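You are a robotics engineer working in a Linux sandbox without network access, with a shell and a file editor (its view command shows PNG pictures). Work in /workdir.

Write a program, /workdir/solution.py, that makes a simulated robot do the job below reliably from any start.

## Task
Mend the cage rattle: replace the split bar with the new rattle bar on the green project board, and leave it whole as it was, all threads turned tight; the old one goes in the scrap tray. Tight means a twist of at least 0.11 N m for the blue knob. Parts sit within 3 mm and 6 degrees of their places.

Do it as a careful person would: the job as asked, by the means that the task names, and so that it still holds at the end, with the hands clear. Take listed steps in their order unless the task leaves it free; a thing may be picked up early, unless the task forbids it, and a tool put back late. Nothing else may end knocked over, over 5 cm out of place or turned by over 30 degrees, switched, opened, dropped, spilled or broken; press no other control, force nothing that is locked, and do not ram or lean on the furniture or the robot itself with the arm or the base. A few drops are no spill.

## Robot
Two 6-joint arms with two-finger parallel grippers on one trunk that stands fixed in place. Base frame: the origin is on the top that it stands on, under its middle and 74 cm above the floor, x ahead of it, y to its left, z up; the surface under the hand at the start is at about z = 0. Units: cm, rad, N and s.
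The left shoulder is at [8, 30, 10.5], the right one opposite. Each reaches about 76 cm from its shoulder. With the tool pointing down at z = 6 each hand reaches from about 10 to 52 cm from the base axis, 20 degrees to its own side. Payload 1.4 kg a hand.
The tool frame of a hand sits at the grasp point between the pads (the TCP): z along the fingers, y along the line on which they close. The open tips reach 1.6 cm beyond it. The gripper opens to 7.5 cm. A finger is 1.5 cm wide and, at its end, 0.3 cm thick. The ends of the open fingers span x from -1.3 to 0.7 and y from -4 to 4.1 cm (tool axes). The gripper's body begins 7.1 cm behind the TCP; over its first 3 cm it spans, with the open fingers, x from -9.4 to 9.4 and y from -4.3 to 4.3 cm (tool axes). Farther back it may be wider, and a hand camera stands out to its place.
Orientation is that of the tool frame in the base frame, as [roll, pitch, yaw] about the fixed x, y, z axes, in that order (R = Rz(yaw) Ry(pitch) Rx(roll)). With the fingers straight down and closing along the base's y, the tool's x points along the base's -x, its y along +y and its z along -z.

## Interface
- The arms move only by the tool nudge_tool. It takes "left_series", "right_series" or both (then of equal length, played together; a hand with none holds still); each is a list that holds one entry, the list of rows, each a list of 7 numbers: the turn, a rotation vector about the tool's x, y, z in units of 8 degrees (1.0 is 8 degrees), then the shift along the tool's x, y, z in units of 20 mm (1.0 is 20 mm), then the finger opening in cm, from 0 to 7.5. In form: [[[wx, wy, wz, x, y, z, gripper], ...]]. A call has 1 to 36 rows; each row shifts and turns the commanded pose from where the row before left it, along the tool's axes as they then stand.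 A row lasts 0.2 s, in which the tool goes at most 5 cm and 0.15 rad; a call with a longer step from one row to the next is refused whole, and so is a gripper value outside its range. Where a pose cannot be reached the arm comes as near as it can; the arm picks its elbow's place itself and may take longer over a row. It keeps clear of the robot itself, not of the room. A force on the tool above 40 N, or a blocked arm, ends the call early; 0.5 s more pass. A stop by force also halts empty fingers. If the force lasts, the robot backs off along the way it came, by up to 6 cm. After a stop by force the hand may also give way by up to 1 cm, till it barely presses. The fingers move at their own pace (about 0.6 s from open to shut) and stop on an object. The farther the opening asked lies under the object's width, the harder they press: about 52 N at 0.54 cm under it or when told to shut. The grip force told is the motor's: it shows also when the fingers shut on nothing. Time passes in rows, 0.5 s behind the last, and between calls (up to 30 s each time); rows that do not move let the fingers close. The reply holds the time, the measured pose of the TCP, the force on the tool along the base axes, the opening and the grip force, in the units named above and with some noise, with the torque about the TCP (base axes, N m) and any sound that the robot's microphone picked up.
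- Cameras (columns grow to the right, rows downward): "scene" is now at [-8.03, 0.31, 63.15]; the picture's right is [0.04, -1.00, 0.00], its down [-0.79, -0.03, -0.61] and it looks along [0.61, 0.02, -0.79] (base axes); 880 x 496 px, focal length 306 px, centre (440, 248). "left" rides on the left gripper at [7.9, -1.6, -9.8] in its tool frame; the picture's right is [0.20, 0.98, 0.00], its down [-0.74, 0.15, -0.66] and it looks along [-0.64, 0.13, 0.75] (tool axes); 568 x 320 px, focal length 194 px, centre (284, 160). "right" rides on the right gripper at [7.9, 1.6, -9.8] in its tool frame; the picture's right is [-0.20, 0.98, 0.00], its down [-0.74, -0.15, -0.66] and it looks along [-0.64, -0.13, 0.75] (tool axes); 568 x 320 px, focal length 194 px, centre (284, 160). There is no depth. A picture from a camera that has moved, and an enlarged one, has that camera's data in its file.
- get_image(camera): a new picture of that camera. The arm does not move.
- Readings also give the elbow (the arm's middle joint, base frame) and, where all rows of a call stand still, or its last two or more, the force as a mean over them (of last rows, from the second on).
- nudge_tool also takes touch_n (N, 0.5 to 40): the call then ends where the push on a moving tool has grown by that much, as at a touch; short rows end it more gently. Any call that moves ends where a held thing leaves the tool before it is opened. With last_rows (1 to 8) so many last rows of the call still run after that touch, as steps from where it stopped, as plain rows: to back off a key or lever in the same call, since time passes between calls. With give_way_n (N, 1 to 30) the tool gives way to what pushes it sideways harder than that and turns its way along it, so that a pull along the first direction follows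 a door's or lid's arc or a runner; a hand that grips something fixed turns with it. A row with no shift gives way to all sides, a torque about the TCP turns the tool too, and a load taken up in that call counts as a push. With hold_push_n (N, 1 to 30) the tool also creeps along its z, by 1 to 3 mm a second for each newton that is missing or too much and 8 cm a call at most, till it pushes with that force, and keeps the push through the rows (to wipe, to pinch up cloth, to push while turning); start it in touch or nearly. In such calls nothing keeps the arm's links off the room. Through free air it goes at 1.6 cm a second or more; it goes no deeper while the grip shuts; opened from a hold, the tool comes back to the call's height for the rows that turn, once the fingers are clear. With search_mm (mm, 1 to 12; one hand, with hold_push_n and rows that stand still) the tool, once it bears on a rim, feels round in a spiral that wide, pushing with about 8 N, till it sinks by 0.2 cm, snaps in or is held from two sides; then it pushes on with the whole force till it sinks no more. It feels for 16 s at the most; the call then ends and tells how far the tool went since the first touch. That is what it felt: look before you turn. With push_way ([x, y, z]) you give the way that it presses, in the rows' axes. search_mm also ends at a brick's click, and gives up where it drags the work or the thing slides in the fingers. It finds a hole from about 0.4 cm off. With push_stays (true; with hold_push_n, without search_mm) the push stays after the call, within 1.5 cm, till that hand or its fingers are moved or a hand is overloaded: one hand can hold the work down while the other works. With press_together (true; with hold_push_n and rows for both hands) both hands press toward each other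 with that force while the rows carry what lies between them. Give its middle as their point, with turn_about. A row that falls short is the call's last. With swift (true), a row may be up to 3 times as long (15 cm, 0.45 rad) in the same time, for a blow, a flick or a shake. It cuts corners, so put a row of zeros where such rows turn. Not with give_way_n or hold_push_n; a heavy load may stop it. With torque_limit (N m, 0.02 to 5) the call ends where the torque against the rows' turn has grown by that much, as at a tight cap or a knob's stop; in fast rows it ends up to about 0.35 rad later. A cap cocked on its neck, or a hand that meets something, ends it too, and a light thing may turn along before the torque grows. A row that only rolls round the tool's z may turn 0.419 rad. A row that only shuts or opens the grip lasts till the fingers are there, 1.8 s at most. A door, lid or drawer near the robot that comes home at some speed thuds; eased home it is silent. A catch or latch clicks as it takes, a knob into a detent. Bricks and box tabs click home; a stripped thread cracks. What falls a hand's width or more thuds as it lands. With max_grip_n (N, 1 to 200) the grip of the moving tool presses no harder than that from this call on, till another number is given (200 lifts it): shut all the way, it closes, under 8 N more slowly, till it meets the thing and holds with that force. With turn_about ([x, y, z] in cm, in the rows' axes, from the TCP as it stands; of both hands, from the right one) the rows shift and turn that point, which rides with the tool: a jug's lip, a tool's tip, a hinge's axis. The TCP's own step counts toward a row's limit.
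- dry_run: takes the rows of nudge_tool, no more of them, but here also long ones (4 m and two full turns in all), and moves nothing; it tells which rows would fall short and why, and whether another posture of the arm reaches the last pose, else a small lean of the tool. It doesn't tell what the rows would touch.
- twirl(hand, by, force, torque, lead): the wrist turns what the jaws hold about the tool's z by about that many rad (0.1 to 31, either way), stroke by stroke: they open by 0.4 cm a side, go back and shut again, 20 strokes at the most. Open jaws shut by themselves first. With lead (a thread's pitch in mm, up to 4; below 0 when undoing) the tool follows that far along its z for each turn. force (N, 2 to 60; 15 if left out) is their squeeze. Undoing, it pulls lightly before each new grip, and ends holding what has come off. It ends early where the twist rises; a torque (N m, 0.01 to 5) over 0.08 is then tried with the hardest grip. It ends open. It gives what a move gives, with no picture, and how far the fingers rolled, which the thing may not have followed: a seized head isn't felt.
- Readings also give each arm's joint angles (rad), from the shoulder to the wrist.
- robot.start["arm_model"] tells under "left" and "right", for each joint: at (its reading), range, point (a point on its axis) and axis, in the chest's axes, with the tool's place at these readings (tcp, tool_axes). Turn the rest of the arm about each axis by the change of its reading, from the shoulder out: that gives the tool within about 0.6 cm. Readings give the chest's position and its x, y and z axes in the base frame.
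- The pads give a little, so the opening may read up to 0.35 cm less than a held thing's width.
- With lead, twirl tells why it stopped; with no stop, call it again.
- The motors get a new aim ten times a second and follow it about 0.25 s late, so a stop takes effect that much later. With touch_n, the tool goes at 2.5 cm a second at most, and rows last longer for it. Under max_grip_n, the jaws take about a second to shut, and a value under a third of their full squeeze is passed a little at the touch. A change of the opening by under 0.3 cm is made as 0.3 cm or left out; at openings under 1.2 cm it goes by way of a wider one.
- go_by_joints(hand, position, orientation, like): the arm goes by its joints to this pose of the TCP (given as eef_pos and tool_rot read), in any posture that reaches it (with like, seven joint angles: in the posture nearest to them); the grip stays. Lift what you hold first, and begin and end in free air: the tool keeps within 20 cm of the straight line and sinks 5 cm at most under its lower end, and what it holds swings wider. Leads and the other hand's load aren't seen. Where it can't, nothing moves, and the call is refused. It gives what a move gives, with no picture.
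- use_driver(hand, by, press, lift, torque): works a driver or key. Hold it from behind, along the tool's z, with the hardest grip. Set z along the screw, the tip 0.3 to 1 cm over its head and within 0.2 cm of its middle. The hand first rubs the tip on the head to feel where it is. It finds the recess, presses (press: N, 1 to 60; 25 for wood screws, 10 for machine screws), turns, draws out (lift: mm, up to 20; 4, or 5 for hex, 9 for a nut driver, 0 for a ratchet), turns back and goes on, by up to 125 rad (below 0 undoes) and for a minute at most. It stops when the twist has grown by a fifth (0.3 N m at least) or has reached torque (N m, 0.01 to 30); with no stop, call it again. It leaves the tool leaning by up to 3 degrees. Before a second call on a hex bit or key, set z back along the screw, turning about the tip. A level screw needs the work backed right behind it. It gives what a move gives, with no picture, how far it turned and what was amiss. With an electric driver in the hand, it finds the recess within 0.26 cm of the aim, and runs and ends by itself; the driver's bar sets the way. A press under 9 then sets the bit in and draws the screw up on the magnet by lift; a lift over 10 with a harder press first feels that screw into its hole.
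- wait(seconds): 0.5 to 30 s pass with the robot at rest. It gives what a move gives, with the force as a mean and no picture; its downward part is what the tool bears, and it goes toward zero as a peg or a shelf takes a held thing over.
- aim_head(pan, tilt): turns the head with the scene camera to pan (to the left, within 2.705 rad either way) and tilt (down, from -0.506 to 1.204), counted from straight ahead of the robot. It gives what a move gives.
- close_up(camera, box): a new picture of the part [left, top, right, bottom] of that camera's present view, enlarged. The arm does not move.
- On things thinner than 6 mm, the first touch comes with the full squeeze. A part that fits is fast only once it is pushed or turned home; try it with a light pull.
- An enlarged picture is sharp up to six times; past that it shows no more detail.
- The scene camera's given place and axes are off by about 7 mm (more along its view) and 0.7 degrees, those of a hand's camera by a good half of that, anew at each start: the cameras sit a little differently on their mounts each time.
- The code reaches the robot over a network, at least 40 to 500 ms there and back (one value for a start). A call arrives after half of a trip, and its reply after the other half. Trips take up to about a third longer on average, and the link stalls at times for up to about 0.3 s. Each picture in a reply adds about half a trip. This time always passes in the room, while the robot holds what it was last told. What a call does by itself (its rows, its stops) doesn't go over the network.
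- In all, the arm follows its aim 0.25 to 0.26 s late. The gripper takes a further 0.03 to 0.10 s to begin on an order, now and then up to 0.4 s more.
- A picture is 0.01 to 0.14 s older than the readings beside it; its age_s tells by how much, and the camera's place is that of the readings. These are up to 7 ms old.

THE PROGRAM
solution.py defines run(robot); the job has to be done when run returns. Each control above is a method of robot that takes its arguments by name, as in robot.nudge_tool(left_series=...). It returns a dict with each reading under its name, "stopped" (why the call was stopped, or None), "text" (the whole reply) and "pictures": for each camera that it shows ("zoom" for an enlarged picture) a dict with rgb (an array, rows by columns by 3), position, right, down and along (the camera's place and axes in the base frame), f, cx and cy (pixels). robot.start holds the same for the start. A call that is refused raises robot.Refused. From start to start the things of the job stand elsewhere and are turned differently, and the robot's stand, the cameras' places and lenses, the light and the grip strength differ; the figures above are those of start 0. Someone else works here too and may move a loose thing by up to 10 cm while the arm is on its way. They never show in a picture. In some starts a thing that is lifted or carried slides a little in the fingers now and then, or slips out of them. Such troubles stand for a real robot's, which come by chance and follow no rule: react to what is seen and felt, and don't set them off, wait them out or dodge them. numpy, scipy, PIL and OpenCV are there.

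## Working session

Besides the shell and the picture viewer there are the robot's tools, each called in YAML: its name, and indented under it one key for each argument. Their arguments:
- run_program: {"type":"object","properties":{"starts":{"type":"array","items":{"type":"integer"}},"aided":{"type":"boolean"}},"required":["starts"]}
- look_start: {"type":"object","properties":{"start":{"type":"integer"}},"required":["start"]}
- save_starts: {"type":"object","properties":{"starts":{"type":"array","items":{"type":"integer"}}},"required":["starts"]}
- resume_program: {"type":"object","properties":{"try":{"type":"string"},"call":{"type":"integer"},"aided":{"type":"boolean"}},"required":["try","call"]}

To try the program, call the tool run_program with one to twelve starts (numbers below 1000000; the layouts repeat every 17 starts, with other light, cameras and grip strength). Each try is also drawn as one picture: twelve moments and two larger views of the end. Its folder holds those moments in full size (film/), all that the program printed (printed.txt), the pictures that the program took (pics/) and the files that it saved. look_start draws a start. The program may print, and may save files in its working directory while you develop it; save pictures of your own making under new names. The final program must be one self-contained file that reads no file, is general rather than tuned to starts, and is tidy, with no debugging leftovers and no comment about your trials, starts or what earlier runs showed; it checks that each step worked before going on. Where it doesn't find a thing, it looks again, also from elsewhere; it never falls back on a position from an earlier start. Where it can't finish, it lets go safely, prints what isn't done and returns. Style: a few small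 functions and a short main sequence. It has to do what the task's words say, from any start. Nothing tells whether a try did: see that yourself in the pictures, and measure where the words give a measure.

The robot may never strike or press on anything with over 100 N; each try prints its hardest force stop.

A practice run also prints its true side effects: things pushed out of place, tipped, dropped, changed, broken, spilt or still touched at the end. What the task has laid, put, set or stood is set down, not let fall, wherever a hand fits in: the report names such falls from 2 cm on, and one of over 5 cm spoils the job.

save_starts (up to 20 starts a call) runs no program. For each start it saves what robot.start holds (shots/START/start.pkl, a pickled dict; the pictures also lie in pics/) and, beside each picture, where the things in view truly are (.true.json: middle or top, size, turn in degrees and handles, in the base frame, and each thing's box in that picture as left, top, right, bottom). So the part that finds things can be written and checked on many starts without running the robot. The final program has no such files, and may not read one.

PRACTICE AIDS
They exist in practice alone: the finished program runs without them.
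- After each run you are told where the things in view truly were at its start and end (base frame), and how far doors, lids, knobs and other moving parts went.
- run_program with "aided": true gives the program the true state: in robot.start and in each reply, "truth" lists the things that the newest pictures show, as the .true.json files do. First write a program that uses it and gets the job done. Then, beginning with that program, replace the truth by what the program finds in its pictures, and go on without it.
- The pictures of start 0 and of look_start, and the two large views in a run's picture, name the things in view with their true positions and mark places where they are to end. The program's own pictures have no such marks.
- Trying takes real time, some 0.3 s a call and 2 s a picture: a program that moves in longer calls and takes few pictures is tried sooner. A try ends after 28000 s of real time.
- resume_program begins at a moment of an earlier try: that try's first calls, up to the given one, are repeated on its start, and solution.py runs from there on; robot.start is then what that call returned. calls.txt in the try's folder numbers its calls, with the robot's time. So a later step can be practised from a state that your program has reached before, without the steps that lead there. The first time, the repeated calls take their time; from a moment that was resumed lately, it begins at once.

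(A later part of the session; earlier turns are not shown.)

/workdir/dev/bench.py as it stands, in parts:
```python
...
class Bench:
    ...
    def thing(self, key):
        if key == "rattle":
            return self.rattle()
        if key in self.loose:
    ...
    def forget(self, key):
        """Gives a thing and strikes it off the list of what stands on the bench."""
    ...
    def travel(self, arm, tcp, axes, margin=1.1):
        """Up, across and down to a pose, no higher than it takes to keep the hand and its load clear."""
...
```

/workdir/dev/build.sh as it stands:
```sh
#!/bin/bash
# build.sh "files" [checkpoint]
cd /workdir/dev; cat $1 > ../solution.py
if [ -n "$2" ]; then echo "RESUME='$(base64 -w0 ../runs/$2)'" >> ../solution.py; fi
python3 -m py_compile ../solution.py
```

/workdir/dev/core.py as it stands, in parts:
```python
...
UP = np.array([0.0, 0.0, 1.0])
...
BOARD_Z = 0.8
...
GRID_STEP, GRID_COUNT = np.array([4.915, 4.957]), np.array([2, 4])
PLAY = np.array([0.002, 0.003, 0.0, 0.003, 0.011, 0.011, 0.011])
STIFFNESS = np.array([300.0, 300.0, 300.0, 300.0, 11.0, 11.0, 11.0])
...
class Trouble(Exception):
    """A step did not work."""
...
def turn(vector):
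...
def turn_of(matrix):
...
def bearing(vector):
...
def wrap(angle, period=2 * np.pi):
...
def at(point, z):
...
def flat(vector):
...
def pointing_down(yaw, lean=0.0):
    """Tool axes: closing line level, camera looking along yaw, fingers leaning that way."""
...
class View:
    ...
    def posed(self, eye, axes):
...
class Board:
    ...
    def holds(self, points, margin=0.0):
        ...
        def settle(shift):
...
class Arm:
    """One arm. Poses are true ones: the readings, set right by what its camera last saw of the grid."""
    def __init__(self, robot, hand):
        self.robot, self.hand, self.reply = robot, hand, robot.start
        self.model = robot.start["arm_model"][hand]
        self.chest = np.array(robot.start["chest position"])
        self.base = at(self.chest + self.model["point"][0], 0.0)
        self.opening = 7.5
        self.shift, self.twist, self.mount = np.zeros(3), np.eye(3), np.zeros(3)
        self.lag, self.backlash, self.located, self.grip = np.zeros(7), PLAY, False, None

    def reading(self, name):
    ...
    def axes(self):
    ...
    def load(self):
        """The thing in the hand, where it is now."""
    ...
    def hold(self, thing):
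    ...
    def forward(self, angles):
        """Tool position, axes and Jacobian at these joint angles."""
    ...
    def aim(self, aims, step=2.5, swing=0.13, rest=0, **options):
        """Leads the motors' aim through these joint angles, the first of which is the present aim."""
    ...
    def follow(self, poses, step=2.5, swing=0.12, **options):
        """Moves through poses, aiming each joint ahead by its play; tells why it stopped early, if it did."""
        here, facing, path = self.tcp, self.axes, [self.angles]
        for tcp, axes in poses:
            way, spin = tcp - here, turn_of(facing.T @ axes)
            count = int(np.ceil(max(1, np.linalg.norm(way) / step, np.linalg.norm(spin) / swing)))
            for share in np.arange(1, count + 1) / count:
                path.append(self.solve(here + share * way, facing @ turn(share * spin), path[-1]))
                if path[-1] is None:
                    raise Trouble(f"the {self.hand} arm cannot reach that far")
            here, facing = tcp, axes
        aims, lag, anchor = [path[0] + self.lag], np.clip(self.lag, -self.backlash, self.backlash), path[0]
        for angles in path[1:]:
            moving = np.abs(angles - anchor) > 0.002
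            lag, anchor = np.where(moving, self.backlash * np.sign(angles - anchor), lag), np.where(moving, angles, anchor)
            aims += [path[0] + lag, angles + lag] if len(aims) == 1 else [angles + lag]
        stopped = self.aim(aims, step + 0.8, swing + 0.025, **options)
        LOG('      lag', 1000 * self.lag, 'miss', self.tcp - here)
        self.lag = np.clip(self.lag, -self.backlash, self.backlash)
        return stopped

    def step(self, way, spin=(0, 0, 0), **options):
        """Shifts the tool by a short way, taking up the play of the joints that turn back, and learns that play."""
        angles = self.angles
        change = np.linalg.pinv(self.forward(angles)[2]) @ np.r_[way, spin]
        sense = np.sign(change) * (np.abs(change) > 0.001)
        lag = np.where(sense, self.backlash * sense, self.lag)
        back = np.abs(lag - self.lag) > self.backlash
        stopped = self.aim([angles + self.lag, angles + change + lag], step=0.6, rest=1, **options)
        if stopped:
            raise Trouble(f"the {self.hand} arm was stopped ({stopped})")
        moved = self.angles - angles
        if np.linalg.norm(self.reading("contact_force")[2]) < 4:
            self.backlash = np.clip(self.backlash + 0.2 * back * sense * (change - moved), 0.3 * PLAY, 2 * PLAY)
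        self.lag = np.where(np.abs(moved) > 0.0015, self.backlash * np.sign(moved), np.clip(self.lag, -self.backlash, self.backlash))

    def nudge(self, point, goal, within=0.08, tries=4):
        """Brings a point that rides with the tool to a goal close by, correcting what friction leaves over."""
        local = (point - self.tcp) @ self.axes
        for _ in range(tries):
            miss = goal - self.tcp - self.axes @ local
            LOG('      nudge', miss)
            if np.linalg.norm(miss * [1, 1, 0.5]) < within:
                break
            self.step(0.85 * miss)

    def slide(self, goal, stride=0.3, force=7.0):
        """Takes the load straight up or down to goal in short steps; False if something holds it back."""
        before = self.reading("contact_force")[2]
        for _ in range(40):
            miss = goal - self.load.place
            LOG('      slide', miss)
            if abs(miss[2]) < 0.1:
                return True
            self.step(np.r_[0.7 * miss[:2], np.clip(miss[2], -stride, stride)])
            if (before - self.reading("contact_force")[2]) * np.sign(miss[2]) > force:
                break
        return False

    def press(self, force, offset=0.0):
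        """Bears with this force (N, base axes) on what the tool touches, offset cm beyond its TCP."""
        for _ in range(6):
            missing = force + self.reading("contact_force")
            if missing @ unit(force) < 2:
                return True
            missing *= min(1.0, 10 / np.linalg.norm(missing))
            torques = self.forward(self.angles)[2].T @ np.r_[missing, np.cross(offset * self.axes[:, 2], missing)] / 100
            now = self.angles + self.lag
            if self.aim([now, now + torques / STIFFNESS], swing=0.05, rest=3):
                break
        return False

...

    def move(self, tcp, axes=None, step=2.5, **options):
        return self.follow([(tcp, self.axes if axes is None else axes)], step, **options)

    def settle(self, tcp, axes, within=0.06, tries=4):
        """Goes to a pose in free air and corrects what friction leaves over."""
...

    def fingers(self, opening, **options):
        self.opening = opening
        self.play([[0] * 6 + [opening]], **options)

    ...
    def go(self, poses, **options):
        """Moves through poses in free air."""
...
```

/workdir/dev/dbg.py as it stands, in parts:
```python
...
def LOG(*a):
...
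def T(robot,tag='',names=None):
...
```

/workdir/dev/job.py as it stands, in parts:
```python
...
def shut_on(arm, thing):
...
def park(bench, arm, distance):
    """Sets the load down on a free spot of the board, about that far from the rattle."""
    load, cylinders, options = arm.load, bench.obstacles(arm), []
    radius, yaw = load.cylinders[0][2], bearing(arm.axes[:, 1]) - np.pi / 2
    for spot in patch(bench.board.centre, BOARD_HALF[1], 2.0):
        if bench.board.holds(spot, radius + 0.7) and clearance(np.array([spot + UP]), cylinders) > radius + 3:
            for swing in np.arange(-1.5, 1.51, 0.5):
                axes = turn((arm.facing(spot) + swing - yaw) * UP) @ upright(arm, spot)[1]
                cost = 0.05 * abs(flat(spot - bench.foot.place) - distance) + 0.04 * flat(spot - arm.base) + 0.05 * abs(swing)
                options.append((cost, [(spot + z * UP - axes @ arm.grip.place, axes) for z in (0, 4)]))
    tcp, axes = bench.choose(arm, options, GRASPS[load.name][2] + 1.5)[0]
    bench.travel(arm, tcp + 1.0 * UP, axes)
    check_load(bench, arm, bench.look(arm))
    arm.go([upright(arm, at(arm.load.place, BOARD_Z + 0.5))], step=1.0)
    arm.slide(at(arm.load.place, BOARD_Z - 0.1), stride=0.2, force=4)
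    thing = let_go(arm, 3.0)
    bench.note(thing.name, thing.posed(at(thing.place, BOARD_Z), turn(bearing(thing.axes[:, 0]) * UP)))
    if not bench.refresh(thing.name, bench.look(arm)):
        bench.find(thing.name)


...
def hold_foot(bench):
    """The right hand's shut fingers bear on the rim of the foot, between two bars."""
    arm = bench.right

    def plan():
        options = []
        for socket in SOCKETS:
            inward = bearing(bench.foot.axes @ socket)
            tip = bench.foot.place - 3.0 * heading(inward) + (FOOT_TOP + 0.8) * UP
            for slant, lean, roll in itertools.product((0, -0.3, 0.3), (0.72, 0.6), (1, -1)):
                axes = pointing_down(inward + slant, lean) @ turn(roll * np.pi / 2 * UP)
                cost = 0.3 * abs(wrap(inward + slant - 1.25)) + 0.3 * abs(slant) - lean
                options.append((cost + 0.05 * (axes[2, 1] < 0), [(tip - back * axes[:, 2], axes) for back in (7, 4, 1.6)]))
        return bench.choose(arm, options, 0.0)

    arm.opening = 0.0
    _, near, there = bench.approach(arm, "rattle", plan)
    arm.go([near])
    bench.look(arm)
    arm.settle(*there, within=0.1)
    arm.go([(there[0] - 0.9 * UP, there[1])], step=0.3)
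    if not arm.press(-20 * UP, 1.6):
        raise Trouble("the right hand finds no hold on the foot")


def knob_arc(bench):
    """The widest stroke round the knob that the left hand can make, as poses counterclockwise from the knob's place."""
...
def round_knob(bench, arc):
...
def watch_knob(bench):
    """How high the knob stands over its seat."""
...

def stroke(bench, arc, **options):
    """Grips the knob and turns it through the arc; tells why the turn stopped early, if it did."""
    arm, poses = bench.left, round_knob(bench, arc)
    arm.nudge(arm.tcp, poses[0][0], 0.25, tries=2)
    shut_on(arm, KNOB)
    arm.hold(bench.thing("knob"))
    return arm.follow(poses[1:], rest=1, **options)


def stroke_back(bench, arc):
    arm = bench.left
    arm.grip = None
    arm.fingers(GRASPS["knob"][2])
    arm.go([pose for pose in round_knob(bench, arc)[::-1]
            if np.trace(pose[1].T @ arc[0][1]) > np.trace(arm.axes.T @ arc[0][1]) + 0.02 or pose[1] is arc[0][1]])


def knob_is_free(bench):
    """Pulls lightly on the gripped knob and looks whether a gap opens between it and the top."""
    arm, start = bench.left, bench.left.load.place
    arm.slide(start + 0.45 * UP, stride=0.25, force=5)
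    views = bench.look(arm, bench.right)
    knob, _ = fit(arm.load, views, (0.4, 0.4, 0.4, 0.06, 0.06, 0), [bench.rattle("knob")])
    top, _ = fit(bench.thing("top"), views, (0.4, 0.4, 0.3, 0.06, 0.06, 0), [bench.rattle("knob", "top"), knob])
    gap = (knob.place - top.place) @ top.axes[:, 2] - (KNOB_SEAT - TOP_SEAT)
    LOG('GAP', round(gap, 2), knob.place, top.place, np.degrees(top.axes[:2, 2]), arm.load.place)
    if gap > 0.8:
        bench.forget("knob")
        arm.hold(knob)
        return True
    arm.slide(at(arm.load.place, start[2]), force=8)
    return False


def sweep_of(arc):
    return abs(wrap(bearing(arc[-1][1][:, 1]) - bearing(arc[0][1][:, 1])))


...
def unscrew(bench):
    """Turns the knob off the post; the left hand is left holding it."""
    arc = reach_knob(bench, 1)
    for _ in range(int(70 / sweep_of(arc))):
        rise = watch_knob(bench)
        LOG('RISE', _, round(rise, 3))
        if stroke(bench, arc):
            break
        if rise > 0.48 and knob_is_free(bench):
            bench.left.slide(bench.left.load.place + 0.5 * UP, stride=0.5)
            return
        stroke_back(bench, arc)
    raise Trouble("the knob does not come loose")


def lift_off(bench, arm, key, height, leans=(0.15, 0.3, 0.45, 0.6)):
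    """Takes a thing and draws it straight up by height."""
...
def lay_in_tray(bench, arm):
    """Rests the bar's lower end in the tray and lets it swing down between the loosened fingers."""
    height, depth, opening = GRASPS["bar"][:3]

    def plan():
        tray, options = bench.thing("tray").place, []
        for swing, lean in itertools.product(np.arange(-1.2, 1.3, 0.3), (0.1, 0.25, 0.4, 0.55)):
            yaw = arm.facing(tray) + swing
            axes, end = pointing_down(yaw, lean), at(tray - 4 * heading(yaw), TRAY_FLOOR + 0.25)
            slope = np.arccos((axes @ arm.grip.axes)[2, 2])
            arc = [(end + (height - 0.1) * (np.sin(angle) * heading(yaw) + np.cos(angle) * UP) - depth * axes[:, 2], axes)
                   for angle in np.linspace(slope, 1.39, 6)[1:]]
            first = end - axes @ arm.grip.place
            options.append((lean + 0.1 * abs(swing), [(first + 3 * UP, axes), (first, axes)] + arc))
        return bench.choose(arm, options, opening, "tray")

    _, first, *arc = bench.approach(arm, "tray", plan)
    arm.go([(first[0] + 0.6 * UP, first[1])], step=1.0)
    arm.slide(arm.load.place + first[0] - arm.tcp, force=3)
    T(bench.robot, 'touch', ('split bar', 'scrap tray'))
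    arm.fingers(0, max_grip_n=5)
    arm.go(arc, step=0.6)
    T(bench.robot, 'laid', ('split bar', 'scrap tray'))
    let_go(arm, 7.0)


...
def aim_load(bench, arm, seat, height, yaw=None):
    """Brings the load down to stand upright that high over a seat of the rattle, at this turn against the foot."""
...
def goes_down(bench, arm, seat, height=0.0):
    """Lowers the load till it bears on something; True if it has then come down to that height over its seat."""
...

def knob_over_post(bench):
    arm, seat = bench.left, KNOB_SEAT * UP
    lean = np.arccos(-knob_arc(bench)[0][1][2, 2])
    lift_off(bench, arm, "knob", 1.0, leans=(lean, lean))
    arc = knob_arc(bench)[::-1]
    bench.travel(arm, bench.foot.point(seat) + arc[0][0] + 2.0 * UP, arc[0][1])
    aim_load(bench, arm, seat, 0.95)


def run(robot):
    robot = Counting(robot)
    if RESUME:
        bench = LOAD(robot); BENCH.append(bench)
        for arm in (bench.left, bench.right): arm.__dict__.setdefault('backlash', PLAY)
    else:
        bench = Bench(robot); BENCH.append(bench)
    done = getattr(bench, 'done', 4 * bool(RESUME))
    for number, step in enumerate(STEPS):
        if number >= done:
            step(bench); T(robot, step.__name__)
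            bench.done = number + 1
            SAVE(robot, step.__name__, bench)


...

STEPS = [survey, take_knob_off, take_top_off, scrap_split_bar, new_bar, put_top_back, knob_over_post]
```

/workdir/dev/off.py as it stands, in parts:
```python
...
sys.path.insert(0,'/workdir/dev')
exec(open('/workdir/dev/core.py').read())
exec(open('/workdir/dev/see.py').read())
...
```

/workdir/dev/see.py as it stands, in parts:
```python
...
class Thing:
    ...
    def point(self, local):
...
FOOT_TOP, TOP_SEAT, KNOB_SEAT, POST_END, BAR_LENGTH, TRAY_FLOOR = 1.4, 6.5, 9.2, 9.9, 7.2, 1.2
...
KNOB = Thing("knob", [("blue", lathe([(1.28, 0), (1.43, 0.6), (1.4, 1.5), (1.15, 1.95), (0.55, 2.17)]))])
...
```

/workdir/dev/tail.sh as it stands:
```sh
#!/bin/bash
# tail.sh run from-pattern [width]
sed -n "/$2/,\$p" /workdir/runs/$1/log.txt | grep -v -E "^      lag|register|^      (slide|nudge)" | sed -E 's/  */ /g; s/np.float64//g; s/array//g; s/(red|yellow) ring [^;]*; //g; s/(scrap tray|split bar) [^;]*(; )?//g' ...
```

```bash
cd /workdir; cat > /tmp/t.py <<'EOF'
import pickle,numpy as np
np.set_printoptions(precision=2,suppress=True,linewidth=200)
for s in (2,4,7):
    D=pickle.load(open(f'/workdir/runs/036_start{s}/d.pkl','rb'))
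    k,q,t0,c,m,t1,J=(np.array(x) for x in zip(*D))
    print('start',s)
    for kk in range(3):
        a=k==kk;line='';pred=np.zeros_like(m[a])
        for j in (0,1,3,4,5,6):
            best=(9,0)
            lag=np.cumsum((c-m)[a,j]);lag0=np.r_[0,lag[:-1]]
            for p in np.arange(0,0.02,0.0005):
                for off in np.arange(-0.03,0.03,0.0005):
                    x=lag0+off+c[a,j];pr=x-np.clip(x,-p,p)
                    e=np.std(pr-m[a,j])+abs(np.mean(pr-m[a,j]))
                    if e<best[0]: best=(e,p,off,pr)
            pred[:,j]=best[3]
            line+=f' j{j} p {1000*best[1]:.1f} e {1000*best[0]:.1f} (plain {1000*np.std((c-m)[a,j]):.1f})'
        ce=lambda d:np.einsum('nij,nj->ni',J[a][:,:3],d).std(0)
        print(line,'cart',ce(pred-m[a]),'plain',ce((c-m)[a]))
EOF
python3 /tmp/t.py 2>/dev/null
```

```text
start 2
 j0 p 1.0 e 2.6 (plain 2.8) j1 p 1.0 e 2.5 (plain 3.3) j3 p 2.0 e 2.6 (plain 3.5) j4 p 9.5 e 2.9 (plain 7.7) j5 p 9.5 e 2.3 (plain 5.1) j6 p 6.5 e 2.0 (plain 6.6) cart [0.06 0.04 0.05] plain [0.17 0.1  0.06]
 j0 p 1.0 e 1.5 (plain 1.8) j1 p 4.0 e 2.4 (plain 4.0) j3 p 1.5 e 4.4 (plain 5.6) j4 p 8.0 e 2.5 (plain 6.8) j5 p 9.0 e 1.8 (plain 6.0) j6 p 8.0 e 1.9 (plain 5.4) cart [0.08 0.06 0.07] plain [0.14 0.12 0.11]
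 j0 p 0.5 e 1.9 (plain 2.6) j1 p 2.5 e 2.3 (plain 3.5) j3 p 1.5 e 3.1 (plain 4.5) j4 p 6.0 e 2.4 (plain 5.3) j5 p 9.0 e 2.3 (plain 5.1) j6 p 7.0 e 2.0 (plain 6.0) cart [0.06 0.05 0.06] plain [0.11 0.08 0.08]
start 4
 j0 p 1.5 e 2.6 (plain 3.3) j1 p 3.0 e 2.8 (plain 3.7) j3 p 3.5 e 2.3 (plain 3.4) j4 p 7.5 e 2.2 (plain 6.4) j5 p 7.5 e 1.8 (plain 5.3) j6 p 9.5 e 2.8 (plain 7.4) cart [0.06 0.05 0.05] plain [0.14 0.09 0.07]
 j0 p 1.0 e 1.7 (plain 1.7) j1 p 3.5 e 2.7 (plain 4.4) j3 p 1.5 e 4.9 (plain 6.5) j4 p 7.5 e 3.4 (plain 7.1) j5 p 8.0 e 1.8 (plain 5.9) j6 p 9.5 e 2.0 (plain 6.1) cart [0.08 0.05 0.07] plain [0.13 0.11 0.12]
 j0 p 1.0 e 1.7 (plain 2.1) j1 p 2.5 e 1.8 (plain 3.2) j3 p 2.0 e 2.6 (plain 3.8) j4 p 7.0 e 2.9 (plain 5.5) j5 p 8.5 e 2.4 (plain 5.0) j6 p 10.0 e 1.9 (plain 6.1) cart [0.05 0.04 0.06] plain [0.12 0.08 0.08]
start 7
 j0 p 1.5 e 3.4 (plain 3.3) j1 p 1.5 e 2.8 (plain 3.5) j3 p 3.0 e 2.7 (plain 3.1) j4 p 7.0 e 2.8 (plain 6.6) j5 p 10.5 e 2.6 (plain 5.6) j6 p 9.0 e 2.7 (plain 6.6) cart [0.06 0.06 0.05] plain [0.14 0.11 0.07]
 j0 p 1.0 e 1.4 (plain 1.6) j1 p 3.5 e 2.6 (plain 4.4) j3 p 1.5 e 5.0 (plain 7.0) j4 p 7.5 e 3.6 (plain 6.7) j5 p 11.5 e 1.9 (plain 6.1) j6 p 9.5 e 1.7 (plain 5.8) cart [0.07 0.06 0.08] plain [0.14 0.12 0.13]
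 j0 p 0.5 e 2.0 (plain 2.6) j1 p 2.5 e 2.5 (plain 3.3) j3 p 1.5 e 2.9 (plain 3.8) j4 p 7.0 e 2.8 (plain 5.3) j5 p 9.0 e 2.6 (plain 5.3) j6 p 9.5 e 2.3 (plain 6.3) cart [0.07 0.05 0.05] plain [0.13 0.09 0.08]
```

```bash
cd /workdir; python3 - <<'EOF'
s=open('dev/core.py').read()
i=s.index('    def step(self, way');j=s.index('    def press(')
s=s[:i]+'''    def nudge(self, point, goal, within=0.08, tries=4):
        """Brings a point that rides with the tool to a goal close by, correcting what friction leaves over."""
        local = (point - self.tcp) @ self.axes
        for _ in range(tries):
            miss = goal - self.tcp - self.axes @ local
            LOG('      nudge', miss)
            if np.linalg.norm(miss * [1, 1, 0.5]) < within:
                break
            self.go([(self.tcp + 0.85 * miss, self.axes)], step=0.5)

    def slide(self, goal, stride=0.3, force=7.0):
        """Takes the load straight up or down to goal in short steps; False if something holds it back."""
        before, sense = self.reading("contact_force")[2], np.sign(goal[2] - self.load.place[2])
        for _ in range(40):
            miss = goal - self.load.place
            LOG('      slide', miss)
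            if miss[2] * sense < 0.08:
                return True
            self.go([(self.tcp + np.r_[0.7 * miss[:2], np.clip(miss[2], -stride, stride)], self.axes)], step=0.6)
            if (before - self.reading("contact_force")[2]) * sense > force:
                break
        return False

'''+s[j:]
s=s.replace("self.lag, self.backlash, self.located, self.grip = np.zeros(7), PLAY, False, None","self.lag, self.located, self.grip = np.zeros(7), False, None")
s=s.replace("self.backlash","PLAY")
s=s.replace("PLAY = np.array([0.002, 0.003, 0.0, 0.003, 0.011, 0.011, 0.011])","PLAY = np.array([0.001, 0.003, 0.0, 0.002, 0.008, 0.009, 0.009])")
s=s.replace("moving = np.abs(angles - anchor) > 0.002","moving = np.abs(angles - anchor) > THR[0]")
s+="THR=[0.001]\n"
open('dev/core.py','w').write(s)
EOF
cat > dev/t22.py <<'EOF'

def run(robot):
    global TRACE
    TRACE=lambda *a:None
    rng=np.random.default_rng(0)
    arm=Arm(robot,'left')
    arm.grip=KNOB.posed([0,0,3.0])
    goals=rng.normal(0,0.17,(8,3))
    def plain(way):
        q=arm.angles+arm.lag
        arm.aim([q,q+np.linalg.pinv(arm.forward(q)[2])@np.r_[way,0,0,0]],step=0.4,rest=1); arm.lag=np.clip(arm.lag,-PLAY,PLAY)
    def fol(thr):
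        def f(way):
            THR[0]=thr; arm.go([(arm.tcp+way,arm.axes)],step=0.6)
        return f
    def direct(way):
        q=arm.angles;change=np.linalg.pinv(arm.forward(q)[2])@np.r_[way,0,0,0]
        lag=np.where(np.abs(change)>0.001,PLAY*np.sign(change),arm.lag)
        arm.aim([q+arm.lag,q+change+lag],step=0.8,rest=1); arm.lag=np.clip(arm.lag,-PLAY,PLAY)
    for k,(p,yaw) in enumerate((([28,28,6],-0.4),([44,22,14],-0.9))):
      for name,f in (('plain',plain),('f2',fol(0.002)),('f1',fol(0.001)),('direct',direct)):
        arm.go([(np.array(p,float),pointing_down(yaw,0.3))])
        home=arm.load.place;a0=arm.axes
        errs=[]
        for goal in goals:
            e=[]
            for n in range(3):
                f(0.85*(home+goal-arm.load.place)); e.append(flat(home+goal-arm.load.place))
            errs.append(e)
        devs=[]
        for s in (-1,1,-1,1):
            dev=[]
            for n in range(4):
                miss=home-arm.load.place
                f(np.r_[0.7*miss[:2],0.25*s]);dev.append(flat(home-arm.load.place))
            devs.append(dev)
        LOG('RES',k,name,np.sqrt(np.mean(np.square(errs),0)),np.sqrt(np.mean(np.square(devs),0)),np.degrees(turn_of(arm.axes@a0.T)))
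EOF
dev/build.sh "core.py see.py bench.py dbg.py t22.py"
```

```text
(no output)
```

run_program:
  starts: [2,7]
  aided: true

```text
start 2: the program ran to its end; ended at 396 s after 328 calls; force stops 0; side effects: none; picture: runs/037_start2/film.png
truly, at the start (base frame, cm): red rattle ring middle [38.5, 2.0, 3.0], turned 90.0 degrees; rattle bar middle [39.3, 4.6, 4.8], turned 90.0 degrees; rattle bar middle [36.3, 3.6, 4.8], turned 90.0 degrees; rattle bar middle [36.3, 0.4, 4.8], turned 90.0 degrees; rattle bar middle [38.5, 15.0, 4.4], turned 90.0 degrees; rattle top middle [38.5, 2.0, 8.7], turned 90.0 degrees; blue knob middle [38.5, 2.0, 11.1], turned 90.0 degrees; rattle scrap top [38.5, -12.5, 1.2], turned 90.0 degrees; scrap tray middle [38.5, -12.5, 1.9], turned 90.0 degrees; pink t-shirt middle [23.9, 50.7, 3.2], its own corners (two of the hem, then the upper outer ends) [[34.1, 53.4, 0.2], [25.2, 54.9, 0.1], [16.6, 57.9, 0.3], [27.7, 41.4, 0.1]], the middle of its top edge [14.3, 47.3, 0.9], 23% lying open; rattle foot middle [38.5, 2.0, 5.7], turned 90.0 degrees; green project board middle [38.5, 2.0, 1.2], turned 90.0 degrees
truly, at the end (base frame, cm): red rattle ring middle [38.5, 2.0, 3.0], turned 90.0 degrees; rattle bar middle [39.3, 4.6, 4.8], turned 90.0 degrees; rattle bar middle [36.3, 3.6, 4.8], turned 90.0 degrees; rattle bar middle [36.3, 0.4, 4.8], turned 90.0 degrees; rattle bar middle [38.5, 15.0, 4.4], turned 90.0 degrees; rattle top middle [38.5, 2.0, 8.7], turned 90.0 degrees; blue knob middle [38.5, 2.0, 11.1], turned 90.0 degrees; rattle scrap top [38.5, -12.5, 1.2], turned 90.0 degrees; scrap tray middle [38.5, -12.5, 1.9], turned 90.0 degrees; rattle foot middle [38.5, 2.0, 5.7], turned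 90.0 degrees; green project board middle [38.5, 2.0, 1.2], turned 90.0 degrees; pink t-shirt middle [23.9, 50.7, 3.2], its own corners (two of the hem, then the upper outer ends) [[34.1, 53.4, 0.2], [25.2, 54.9, 0.1], [16.6, 57.9, 0.3], [27.7, 41.4, 0.1]], the middle of its top edge [14.3, 47.3, 0.9], 23% lying open

start 7: the program ran to its end; ended at 373 s after 328 calls; force stops 0; side effects: none; picture: runs/037_start7/film.png
truly, at the start (base frame, cm): rattle bar middle [39.3, 4.6, 4.8], turned 90.0 degrees; rattle bar middle [36.3, 3.6, 4.8], turned 90.0 degrees; rattle bar middle [36.3, 0.4, 4.8], turned 90.0 degrees; rattle bar middle [38.5, 15.0, 4.4], turned 90.0 degrees; rattle top middle [38.5, 2.0, 8.7], turned 90.0 degrees; blue knob middle [38.5, 2.0, 11.1], turned 90.0 degrees; split bar middle [41.2, 2.0, 4.8], turned 90.0 degrees; rattle scrap top [38.5, -12.5, 1.2], turned 90.0 degrees; scrap tray middle [38.5, -12.5, 1.9], turned 90.0 degrees; pink t-shirt middle [23.9, 50.7, 3.2], its own corners (two of the hem, then the upper outer ends) [[34.1, 53.4, 0.2], [25.2, 54.9, 0.1], [16.6, 57.9, 0.3], [27.7, 41.4, 0.1]], the middle of its top edge [14.3, 47.3, 0.9], 23% lying open; rattle foot middle [38.5, 2.0, 5.7], turned 90.0 degrees; green project board middle [38.5, 2.0, 1.2], turned 90.0 degrees
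truly, at the end (base frame, cm): rattle bar middle [39.3, 4.6, 4.8], turned 90.0 degrees; rattle bar middle [36.3, 3.6, 4.8], turned 90.0 degrees; rattle bar middle [36.3, 0.4, 4.8], turned 90.0 degrees; rattle bar middle [38.5, 15.0, 4.4], turned 90.0 degrees; rattle top middle [38.5, 2.0, 8.7], turned 90.0 degrees; blue knob middle [38.5, 2.0, 11.1], turned 90.0 degrees; split bar middle [41.2, 2.0, 4.8], turned 90.0 degrees; rattle scrap top [38.5, -12.5, 1.2], turned 90.0 degrees; scrap tray middle [38.5, -12.5, 1.9], turned 90.0 degrees; rattle foot middle [38.5, 2.0, 5.7], turned 90.0 degrees; green project board middle [38.5, 2.0, 1.2], turned 90.0 degrees; pink t-shirt middle [23.9, 50.7, 3.2], its own corners (two of the hem, then the upper outer ends) [[34.1, 53.4, 0.2], [25.2, 54.9, 0.1], [16.6, 57.9, 0.3], [27.7, 41.4, 0.1]], the middle of its top edge [14.3, 47.3, 0.9], 23% lying open
```

```bash
cd /workdir; grep -h RES runs/037_start*/log.txt
```

```text
RES 0 plain [0.2  0.11 0.09] [0.15 0.14 0.11 0.06] [-0.05 -1.1  -0.91]
RES 0 f2 [0.18 0.07 0.09] [0.08 0.07 0.06 0.05] [ 0.04 -1.07  0.48]
RES 0 f1 [0.1  0.06 0.06] [0.1  0.07 0.09 0.06] [-0.47  0.32  0.29]
RES 0 direct [0.1  0.06 0.07] [0.19 0.12 0.05 0.08] [ 1.83 -0.21  0.02]
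RES 1 plain [0.14 0.13 0.05] [0.22 0.21 0.07 0.03] [ 0.13  0.67 -0.54]
RES 1 f2 [0.12 0.07 0.1 ] [0.13 0.12 0.08 0.09] [-0.03  1.96  0.56]
RES 1 f1 [0.12 0.09 0.21] [0.1  0.08 0.13 0.11] [ 0.64 -0.35 -0.77]
RES 1 direct [0.12 0.06 0.11] [0.14 0.05 0.06 0.1 ] [-0.05  1.17  0.29]
RES 0 plain [0.22 0.12 0.07] [0.07 0.14 0.06 0.05] [-0.05 -0.98 -0.87]
RES 0 f2 [0.11 0.07 0.07] [0.14 0.07 0.08 0.1 ] [0.48 0.85 0.32]
RES 0 f1 [0.15 0.07 0.06] [0.1  0.07 0.11 0.05] [-0.5   0.4  -0.47]
RES 0 direct [0.12 0.07 0.07] [0.1  0.07 0.08 0.09] [ 0.63 -2.19  0.39]
RES 1 plain [0.19 0.1  0.09] [0.15 0.1  0.06 0.07] [ 0.02  0.52 -0.64]
RES 1 f2 [0.15 0.1  0.09] [0.13 0.08 0.06 0.07] [ 0.28 -1.46  0.13]
RES 1 f1 [0.18 0.13 0.12] [0.12 0.12 0.09 0.12] [-0.    3.91  0.34]
RES 1 direct [0.17 0.17 0.1 ] [0.09 0.12 0.05 0.09] [ 1.43  2.17 -0.64]
```

```bash
cd /workdir; python3 - <<'EOF'
s=open('dev/core.py').read()
s=s.replace("THR=[0.001]\n","").replace("THR[0]","0.002")
i=s.index('    def nudge(');j=s.index('    def press(')
s=s[:i]+'''    def nudge(self, point, goal, within=0.08, tries=4):
        """Brings a point that rides with the tool to a goal close by, correcting what friction leaves over."""
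        local, axes = (point - self.tcp) @ self.axes, self.axes
        for _ in range(tries):
            miss = goal - self.tcp - self.axes @ local
            LOG('      nudge', miss)
            if np.linalg.norm(miss * [1, 1, 0.5]) < within:
                break
            self.go([(goal - 0.15 * miss - axes @ local, axes)], step=0.5)

    def slide(self, goal, stride=0.3, force=7.0):
        """Takes the load straight up or down to goal in short steps; False if something holds it back."""
        axes, sense = self.axes, np.sign(goal[2] - self.load.place[2])
        for _ in range(40):
            miss = goal - self.load.place
            LOG('      slide', miss)
            if miss[2] * sense < 0.08:
                return True
            way = np.r_[0.7 * miss[:2], np.clip(miss[2], -stride, stride)]
            self.go([(self.load.place + way - axes @ self.grip.place, axes)], step=0.6)
            if -sense * self.reading("contact_force")[2] > force:
                break
        return False

'''+s[j:]
i=s.index('    def move(self');j=s.index('    def fingers(')
s=s[:i]+s[j:]
open('dev/core.py','w').write(s)

s=open('dev/job.py').read()
s=s.replace("    arm.settle(*there, within=0.1)\n","    arm.go([there])\n    arm.nudge(arm.tcp, there[0], 0.12)\n")
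s=s.replace("arm.slide(at(arm.load.place, BOARD_Z - 0.1), stride=0.2, force=4)","arm.slide(at(arm.load.place, BOARD_Z - 0.15), stride=0.2, force=6)")
s=s.replace("arm.slide(arm.load.place + first[0] - arm.tcp, force=3)","arm.slide(arm.load.place + first[0] - arm.tcp, force=5)")
i=s.index('def stroke(bench');j=s.index('def stroke_back(')
s=s[:i]+'''def grip_knob(bench, arc):
    bench.left.nudge(bench.left.tcp, round_knob(bench, arc)[0][0], 0.2, tries=2)
    shut_on(bench.left, KNOB)
    bench.left.hold(bench.thing("knob"))


def twist(arm, angle, **options):
    """Turns the load about its upright axis; tells why the turn stopped early, if it did."""
    centre, turns = arm.load.place, [turn(share * angle * UP) for share in (0.25, 0.5, 0.75, 1)]
    return arm.follow([(centre + rotation @ (arm.tcp - centre), rotation @ arm.axes)
                       for rotation in turns[-1 if abs(angle) < 0.5 else 0:]], **{"rest": 1, **options})


'''+s[j:]
s=s.replace('''    return abs(wrap(bearing(arc[-1][1][:, 1]) - bearing(arc[0][1][:, 1])))''','''    return wrap(bearing(arc[-1][1][:, 1]) - bearing(arc[0][1][:, 1]))''')
s=s.replace('''        if stroke(bench, arc):
            break
''','''        grip_knob(bench, arc)
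        if twist(bench.left, sweep_of(arc)):
            break
''')
s=s.replace('''        bench.forget("knob")
        arm.hold(knob)''','''        bench.mounted.pop("knob", None)
        arm.hold(knob)''')
s=s.replace("arm.slide(start + 0.45 * UP, stride=0.25, force=5)","arm.slide(start + 0.5 * UP, stride=0.25, force=5)")
i=s.index('def knob_over_post(');j=s.index('def run(robot)')
s=s[:i]+'''def start_knob(bench):
    """Sets the knob on the post and turns it till its thread has caught."""
    arm, seat = bench.left, KNOB_SEAT * UP
    lean = np.arccos(-knob_arc(bench)[0][1][2, 2])
    lift_off(bench, arm, "knob", 1.0, leans=(lean, lean))
    arc = knob_arc(bench)[::-1]
    for _ in range(4):
        bench.travel(arm, bench.foot.point(seat) + arc[0][0] + 2.0 * UP, arc[0][1])
        aim_load(bench, arm, seat, 0.95)
        if goes_down(bench, arm, seat, 0.5):
            twist(arm, sweep_of(arc))
            T(bench.robot, 'first stroke', KN)
            if not knob_is_free(bench):
                bench.mounted["knob"] = KNOB.posed(seat + 0.55 * UP)
                stroke_back(bench, arc)
                bench.arc = arc
                return
        arm.slide(at(arm.load.place, bench.foot.point(seat)[2] + 1.5))
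    raise Trouble("the knob does not catch its thread")


KN = ('blue knob', 'rattle top', 'rattle foot')


def screw_down(bench):
    arc = bench.arc
    for _ in range(int(60 / -sweep_of(arc))):
        rise = watch_knob(bench)
        LOG('RISE', _, round(rise, 3)); T(bench.robot, '', KN)
        if rise < 0.07:
            return
        grip_knob(bench, arc)
        twist(bench.left, sweep_of(arc), torque_limit=0.2)
        stroke_back(bench, arc)


'''+s[j:]
s=s.replace("knob_over_post]","start_knob, screw_down]")
s=s.replace("        for arm in (bench.left, bench.right): arm.__dict__.setdefault('backlash', PLAY)\n","")
s=s.replace('''        if bench.board.holds(spot, radius + 0.7) and''','''        if bench.board.holds(spot, radius + 0.7) and flat(spot - arm.base) > 23 and''')
open('dev/job.py','w').write(s)
EOF
cat > dev/t21.py <<'EOF'

def expt(bench):
    arm,arc=bench.left,bench.arc
    for n in range(4):
        LOG('RISE',watch_knob(bench))
        grip_knob(bench,arc)
        for k in range(20):
            twist(arm,-0.1,rest=3)
            T(bench.robot,'turn',KN)
            if arm.reading('moment')[2]>0.34: break
        else:
            stroke_back(bench,arc);continue
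        break
    stroke_back(bench,arc)
STEPS.append(expt)
EOF
dev/build.sh "core.py see.py bench.py dbg.py job.py t21.py" 032_start2/ck_put_top_back.pkl
```

```text
(no output)
```

resume_program:
  try: "032_start2"
  call: 377
  aided: true

```text
start 2: the program crashed; ended at 943 s after 262 calls; force stops 0; side effects: rattle foot is still touched; rattle knob is still touched; picture: runs/038_start2/film.png
truly, at the start (base frame, cm): red rattle ring middle [38.5, 2.0, 3.0], turned 90.0 degrees; rattle bar middle [39.3, 4.6, 4.8], turned 90.0 degrees; rattle bar middle [36.3, 3.6, 4.8], turned 90.0 degrees; rattle bar middle [36.3, 0.4, 4.8], turned 90.0 degrees; rattle bar middle [38.5, 15.0, 4.4], turned 90.0 degrees; rattle top middle [38.5, 2.0, 8.7], turned 90.0 degrees; blue knob middle [38.5, 2.0, 11.1], turned 90.0 degrees; rattle scrap top [38.5, -12.5, 1.2], turned 90.0 degrees; scrap tray middle [38.5, -12.5, 1.9], turned 90.0 degrees; pink t-shirt middle [23.9, 50.7, 3.2], its own corners (two of the hem, then the upper outer ends) [[34.1, 53.4, 0.2], [25.2, 54.9, 0.1], [16.6, 57.9, 0.3], [27.7, 41.4, 0.1]], the middle of its top edge [14.3, 47.3, 0.9], 23% lying open; rattle foot middle [38.5, 2.0, 5.7], turned 90.0 degrees; green project board middle [38.5, 2.0, 1.2], turned 90.0 degrees
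truly, at the end (base frame, cm): red rattle ring middle [40.3, 1.9, 2.9], turned 70.0 degrees; yellow rattle ring middle [40.3, 1.9, 4.4], turned 70.0 degrees; rattle bar middle [38.9, 4.1, 4.7], turned 69.0 degrees; rattle bar middle [37.8, 1.1, 4.7], turned 69.0 degrees; rattle bar middle [40.3, -0.9, 4.7], turned 68.0 degrees; rattle bar middle [42.9, 0.9, 4.7], turned 81.0 degrees; rattle top middle [40.4, 1.8, 8.6], turned 69.0 degrees; blue knob middle [40.4, 1.8, 11.0], turned 147.0 degrees; split bar middle [38.5, -12.4, 1.6], turned 120.0 degrees; rattle scrap top [38.8, -12.2, 1.1], turned 90.0 degrees; rattle foot middle [40.4, 1.8, 5.6], turned 69.0 degrees; green project board middle [38.8, 2.3, 1.2], turned 90.0 degrees; scrap tray middle [38.8, -12.2, 1.8], turned 90.0 degrees
Traceback (most recent call last):
  File "solution.py", line 1297, in run
    step(bench); T(robot, step.__name__)
    ~~~~^^^^^^^
  File "solution.py", line 1334, in expt
    LOG('RISE',watch_knob(bench))
               ~~~~~~~~~~^^^^^^^
  File "solution.py", line 1001, in watch_knob
    raise Trouble("the knob is not on the rattle")
<run_path>.Trouble: the knob is not on the rattle
```

```bash
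cd /workdir; dev/tail.sh 038_start2 "HOME" 200 | sed -n '1,/RISE 1 /p'; dev/tail.sh 038_start2 "HOME" 200 | grep -A1 RISE | grep -v "^--" | paste - - | cut -c1-150; dev/tail.sh 038_start2 "CHECKPOINT screw_down" | grep -E "^(l t|TRUTH)" | sed -E 's/ z \[[^]]*\]//; s/TRUTH turn//; s/ w 2.*//' | paste - - | tail -n 22 | cut -c1-250
```

```text
HOME [0.02 0.01 0.62]
TRUTH home bar [37.54 5.23 4.7 ] y97 t0; bar [34.64 3.83 4.7 ] y96 t0; bar [35.04 0.73 4.7 ] y95 t0; bar [38.14 0.13 4.7 ] y95 t0; bar [39.74 2.83 4.7 ] y108 t0; top [37.04 2.53 8.6 ] y97 t0; blue kno
l t 608.8 p [37.23 3.14 12.46] yaw -101 z [-0.04 -0.37] F [-2.5 4.6 7.3] M [0.07 0.29 0.11] w 2.72 37.3 
TRUTH first stroke top [37.04 2.43 8.6 ] y96 t0; blue knob [37.04 2.43 11.6 ] y-12 t0; foot [37.04 2.53 5.6 ] y96 t0
l t 610.3 p [37.25 3.13 12.5 ] yaw -101 z [-0.04 -0.37] F [-3.3 3.3 2.9] M [-0.04 0.11 0.1 ] w 2.72 37.0 
l t 611.6 p [37.27 3.09 12.6 ] yaw -101 z [-0.04 -0.37] F [-4.9 4.1 -3.6] M [ 0.02 -0.02 0.03] w 2.72 37.3 
l t 612.9 p [37.29 3.15 12.68] yaw -101 z [-0.04 -0.37] F [-3.8 2.9 -8. ] M [ 0.02 -0.03 0.03] w 2.72 36.9 
GAP 0.51 [37.11 2.43 10.6 ] [37.08 2.48 7.4 ] [-0.41 -0.29] [37.27 2.41 10.59]
l t 615.0 p [37.24 2.8 12.4 ] yaw -101 z [-0.04 -0.37] F [ 0. 0.1 -5.8] M [ 0.03 -0.07 0.03] w 2.72 37.0 
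l t 616.1 p [37.03 2.8 12.43] yaw -101 z [-0.05 -0.37] F [ 0.5 -0.6 -2. ] M [ 0.02 -0.06 0.01] w 4.42 0.1 
l t 621.2 p [36.87 2.24 12.56] yaw 18 z [0.28 0.08] F [ 1.8 -1. 1.6] M [-0.03 0.02 -0.05] w 4.42 0.1 
TRUTH start_knob bar [37.64 5.23 4.7 ] y96 t0; bar [34.74 3.93 4.7 ] y96 t0; bar [35.04 0.73 4.7 ] y95 t0; bar [38.14 0.13 4.7 ] y95 t0; bar [39.74 2.83 4.7 ] y108 t0; top [37.04 2.53 8.6 ] y96 t0; bl
CHECKPOINT start_knob 429
 refresh rattle [37.07 2.52 0.8 ] d [0.02 0.01 0. ] yaw 150.2 tilt 0.0 share 0.78
 refresh knob [37.07 2.52 10.57] d [0. 0. 0.02] yaw 150.2 tilt 0.0 share 0.83
RISE 0 0.569
TRUTH top [37.04 2.53 8.6 ] y96 t0; blue knob [37.04 2.53 11.6 ] y-12 t0; foot [37.04 2.53 5.6 ] y96 t0
l t 623.9 p [36.87 2.42 12.74] yaw 18 z [0.27 0.09] F [-0.1 0. 0.2] M [-0.02 0.02 -0.03] w 4.42 0.1 
l t 625.6 p [36.8 2.46 12.64] yaw 18 z [0.27 0.09] F [-3.3 3.4 0.5] M [-0.02 0.01 -0.01] w 2.52 35.7 {'max_grip_n': 40} 
l t 630.7 p [37.27 3.13 12.61] yaw -101 z [-0.05 -0.27] F [-3.3 3.8 -0.3] M [0.08 0.15 0.06] w 2.52 35.9 {'torque_limit': 0.2} 
l t 631.8 p [36.98 3.03 12.48] yaw -102 z [-0.06 -0.28] F [ 2.7 -0.6 2.3] M [0.08 0.02 0.09] w 4.42 0.1 
l t 636.9 p [37.05 2.26 12.71] yaw 18 z [0.29 0.08] F [-1.2 1.8 -1. ] M [-0.07 0. -0.06] w 4.42 0.1 
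 refresh rattle [37.08 2.52 0.8 ] d [ 0.01 -0. 0. ] yaw 150.2 tilt 0.0 share 0.76
 refresh knob [37.08 2.52 10.54] d [ 0. 0. -0.03] yaw 150.2 tilt 0.0 share 0.82
RISE 1 0.539
RISE 0 0.569	TRUTH top [37.04 2.53 8.6 ] y96 t0; blue knob [37.04 2.53 11.6 ] y-12 t0; foot [37.04 2.53 5.6 ] y96 t0
RISE 1 0.539	TRUTH top [37.14 2.43 8.6 ] y96 t0; blue knob [37.14 2.43 11.5 ] y-124 t0; foot [37.14 2.43 5.6 ] y96 t0
RISE 2 0.505	TRUTH top [37.14 2.43 8.6 ] y96 t0; blue knob [37.14 2.43 11.5 ] y115 t0; foot [37.14 2.43 5.6 ] y96 t0
RISE 3 0.477	TRUTH top [37.14 2.43 8.6 ] y96 t0; blue knob [37.14 2.43 11.5 ] y-4 t0; foot [37.14 2.43 5.6 ] y96 t0
RISE 4 0.435	TRUTH top [37.14 2.43 8.6 ] y96 t0; blue knob [37.14 2.43 11.4 ] y-124 t0; foot [37.14 2.53 5.6 ] y96 t0
RISE 5 0.405	TRUTH top [37.14 2.43 8.6 ] y96 t0; blue knob [37.24 2.53 11.4 ] y116 t0; foot [37.24 2.53 5.6 ] y96 t0
RISE 6 0.369	TRUTH top [37.24 2.43 8.6 ] y96 t0; blue knob [37.24 2.53 11.4 ] y-2 t0; foot [37.24 2.53 5.6 ] y96 t0
RISE 7 0.337	TRUTH top [37.24 2.53 8.6 ] y96 t0; blue knob [37.24 2.53 11.3 ] y-122 t0; foot [37.24 2.53 5.6 ] y96 t0
RISE 8 0.31	TRUTH top [37.24 2.53 8.6 ] y96 t0; blue knob [37.24 2.53 11.3 ] y118 t0; foot [37.24 2.53 5.6 ] y96 t0
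RISE 9 0.271	TRUTH top [37.24 2.53 8.6 ] y96 t0; blue knob [37.24 2.53 11.3 ] y0 t0; foot [37.24 2.53 5.6 ] y96 t0
RISE 10 0.226	TRUTH top [37.24 2.53 8.6 ] y96 t0; blue knob [37.24 2.53 11.2 ] y-123 t0; foot [37.24 2.53 5.6 ] y96 t0
RISE 11 0.204	TRUTH top [37.24 2.53 8.6 ] y96 t0; blue knob [37.24 2.53 11.2 ] y116 t0; foot [37.24 2.53 5.6 ] y96 t0
RISE 12 0.171	TRUTH top [37.24 2.53 8.6 ] y96 t0; blue knob [37.24 2.53 11.2 ] y-3 t0; foot [37.24 2.53 5.6 ] y96 t0
RISE 13 0.124	TRUTH top [37.24 2.53 8.6 ] y96 t0; blue knob [37.24 2.53 11.1 ] y-123 t0; foot [37.24 2.53 5.6 ] y96 t0
RISE 14 0.084	TRUTH top [37.24 2.53 8.6 ] y96 t0; blue knob [37.24 2.53 11.1 ] y117 t0; foot [37.24 2.53 5.6 ] y96 t0
RISE 15 0.055	TRUTH top [37.24 2.53 8.6 ] y96 t0; blue knob [37.24 2.53 11.1 ] y-2 t0; foot [37.24 2.63 5.6 ] y96 t0
RISE 0.05373809798146567	l t 846.3 p [36.99 2.59 11.85] yaw 19 z [0.28 0.1 ] F [ 0.9 -1.8 0.1] M [-0.02 0.01 -0.01] w 4.36 0.1 
RISE 0.0241992587924571	l t 895.7 p [36.96 2.5 11.97] yaw 19 z [0.28 0.09] F [ 0.7 -0.2 2.2] M [-0.07 0.02 -0.07] w 2.69 36.4 {'max_grip_n': 40} 
l t 895.7 p [36.96 2.5 11.97] yaw 19 F [ 0.7 -0.2 2.2] M [-0.07 0.02 -0.07]	l t 897.4 p [36.93 2.53 12. ] yaw 13 F [ 3.2 -2.4 3.2] M [-0.01 0.05 0.06]
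 top [37.24 2.53 8.6 ] y96 t0; blue knob [37.34 2.53 11.1 ] y-125 t0; foot [37.34 2.63 5.6 ] y96 t0	l t 899.4 p [36.97 2.59 12. ] yaw 7 F [-3.4 2.7 -3.6] M [ 0.09 -0.06 0.05]
 top [37.34 2.53 8.6 ] y96 t1; blue knob [37.34 2.53 11.1 ] y-131 t1; foot [37.34 2.63 5.7 ] y96 t1	l t 901.4 p [36.89 2.61 11.99] yaw 1 F [-4.9 4.3 -3.5] M [ 0.04 -0.11 0.08]
 top [37.34 2.53 8.6 ] y95 t1; blue knob [37.34 2.53 11.1 ] y-137 t0; foot [37.34 2.63 5.6 ] y96 t0	l t 903.3 p [36.89 2.65 12.03] yaw -5 F [ 1.2 -1.4 0.8] M [0.04 0.05 0.11]
 top [37.34 2.53 8.6 ] y95 t1; blue knob [37.34 2.53 11.1 ] y-143 t1; foot [37.34 2.63 5.7 ] y96 t1	l t 905.3 p [36.93 2.74 12.05] yaw -11 F [ 3.7 -3. 2.5] M [0.07 0.04 0.11]
 top [37.34 2.43 8.6 ] y94 t1; blue knob [37.34 2.53 11.1 ] y-149 t1; foot [37.34 2.53 5.7 ] y95 t1	l t 907.3 p [36.94 2.79 12.06] yaw -17 F [ 1.7 -0.6 -0.6] M [0.05 0.03 0.14]
 top [37.34 2.43 8.6 ] y94 t1; blue knob [37.34 2.53 11.1 ] y-154 t1; foot [37.34 2.53 5.7 ] y95 t1	l t 909.2 p [36.94 2.82 12.04] yaw -22 F [ 4.1 -3.7 1.6] M [0.06 0.09 0.16]
 top [37.44 2.53 8.6 ] y94 t1; blue knob [37.34 2.53 11. ] y-160 t1; foot [37.44 2.63 5.6 ] y95 t0	l t 911.2 p [37.01 2.89 12.07] yaw -28 F [ 2.9 -1.9 0. ] M [0.1 0.05 0.16]
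 top [37.44 2.43 8.6 ] y93 t1; blue knob [37.44 2.53 11. ] y-165 t1; foot [37.44 2.53 5.7 ] y94 t1	l t 913.2 p [37.11 2.92 12.1 ] yaw -34 F [ 3.1 -1.7 -2.8] M [0.15 0.06 0.17]
 top [37.44 2.43 8.6 ] y92 t1; blue knob [37.44 2.43 11.1 ] y-171 t1; foot [37.44 2.53 5.7 ] y93 t1	l t 915.1 p [37.21 2.94 12.09] yaw -39 F [-1.9 1.5 -6.2] M [0.19 0.04 0.17]
 top [37.54 2.33 8.6 ] y90 t1; blue knob [37.54 2.43 11.1 ] y-177 t1; foot [37.54 2.53 5.7 ] y91 t1	l t 917.1 p [37.36 2.94 12.1 ] yaw -45 F [-2.8 2.7 -8. ] M [0.15 0.03 0.19]
 top [37.64 2.33 8.6 ] y88 t1; blue knob [37.64 2.33 11.1 ] y178 t1; foot [37.64 2.43 5.7 ] y90 t1	l t 919.1 p [37.53 2.97 12.11] yaw -51 F [ 0.5 -1.8 -5.6] M [0.13 0.03 0.15]
 top [37.74 2.23 8.6 ] y86 t1; blue knob [37.74 2.33 11.1 ] y172 t1; foot [37.84 2.33 5.7 ] y87 t1	l t 921.0 p [37.77 2.93 12.08] yaw -57 F [ 2.6 -1.7 -0.9] M [ 0.09 -0.01 0.23]
 top [37.94 2.13 8.6 ] y81 t1; blue knob [37.94 2.23 11.1 ] y166 t1; foot [38.04 2.23 5.7 ] y83 t1	l t 923.0 p [37.95 2.81 12.07] yaw -63 F [-4.5 3. -6.5] M [ 0.16 -0.07 0.21]
 top [38.14 2.03 8.6 ] y77 t1; blue knob [38.14 2.03 11.1 ] y160 t1; foot [38.14 2.13 5.7 ] y79 t1	l t 925.0 p [38.12 2.69 12.1 ] yaw -68 F [-3. 1.8 -6.7] M [ 0.07 -0.07 0.26]
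 top [38.24 1.83 8.6 ] y74 t2; blue knob [38.24 1.93 11.1 ] y155 t1; foot [38.34 2.03 5.7 ] y75 t1	l t 927.0 p [38.27 2.67 12.09] yaw -74 F [-3.6 2.8 -7. ] M [ 0.09 -0.09 0.22]
 top [38.34 1.63 8.6 ] y71 t2; blue knob [38.34 1.63 11.1 ] y150 t2; foot [38.44 1.73 5.7 ] y72 t2	l t 928.9 p [38.31 2.6 12.12] yaw -81 F [-3.6 1.6 -5.7] M [ 0.1 -0.03 0.25]
 top [38.34 1.53 8.7 ] y69 t3; blue knob [38.24 1.53 11.1 ] y147 t2; foot [38.44 1.63 5.7 ] y70 t2	l t 930.9 p [38.41 2.67 12.15] yaw -87 F [-2.9 2.8 -4.5] M [ 0.06 -0.08 0.11]
 top [38.34 1.43 8.7 ] y68 t3; blue knob [38.24 1.43 11.1 ] y146 t3; foot [38.44 1.63 5.7 ] y69 t3	l t 933.3 p [38.4 2.73 12.24] yaw -94 F [-4.2 2.4 -4.1] M [ 0.01 -0.09 0.14]
 top [38.24 1.43 8.7 ] y70 t4; blue knob [38.14 1.23 11.2 ] y151 t4; foot [38.34 1.53 5.8 ] y71 t4	l t 935.3 p [38.47 2.79 12.17] yaw -100 F [-2.3 1.6 -3.4] M [ 0.05 -0.05 0.15]
 top [38.24 1.33 8.7 ] y68 t4; blue knob [38.14 1.33 11.2 ] y146 t4; foot [38.44 1.53 5.8 ] y69 t4	l t 936.7 p [38. 2.8 12.33] yaw -101 F [-3.9 3.3 -2.1] M [ 0.01 -0.05 0.03] w 4.42 0.1 
l t 941.8 p [36.93 2.41 12. ] yaw 18 F [-3.3 3.9 -1.8] M [-0.08 0.01 0. ] w 4.42 0.4 	
```

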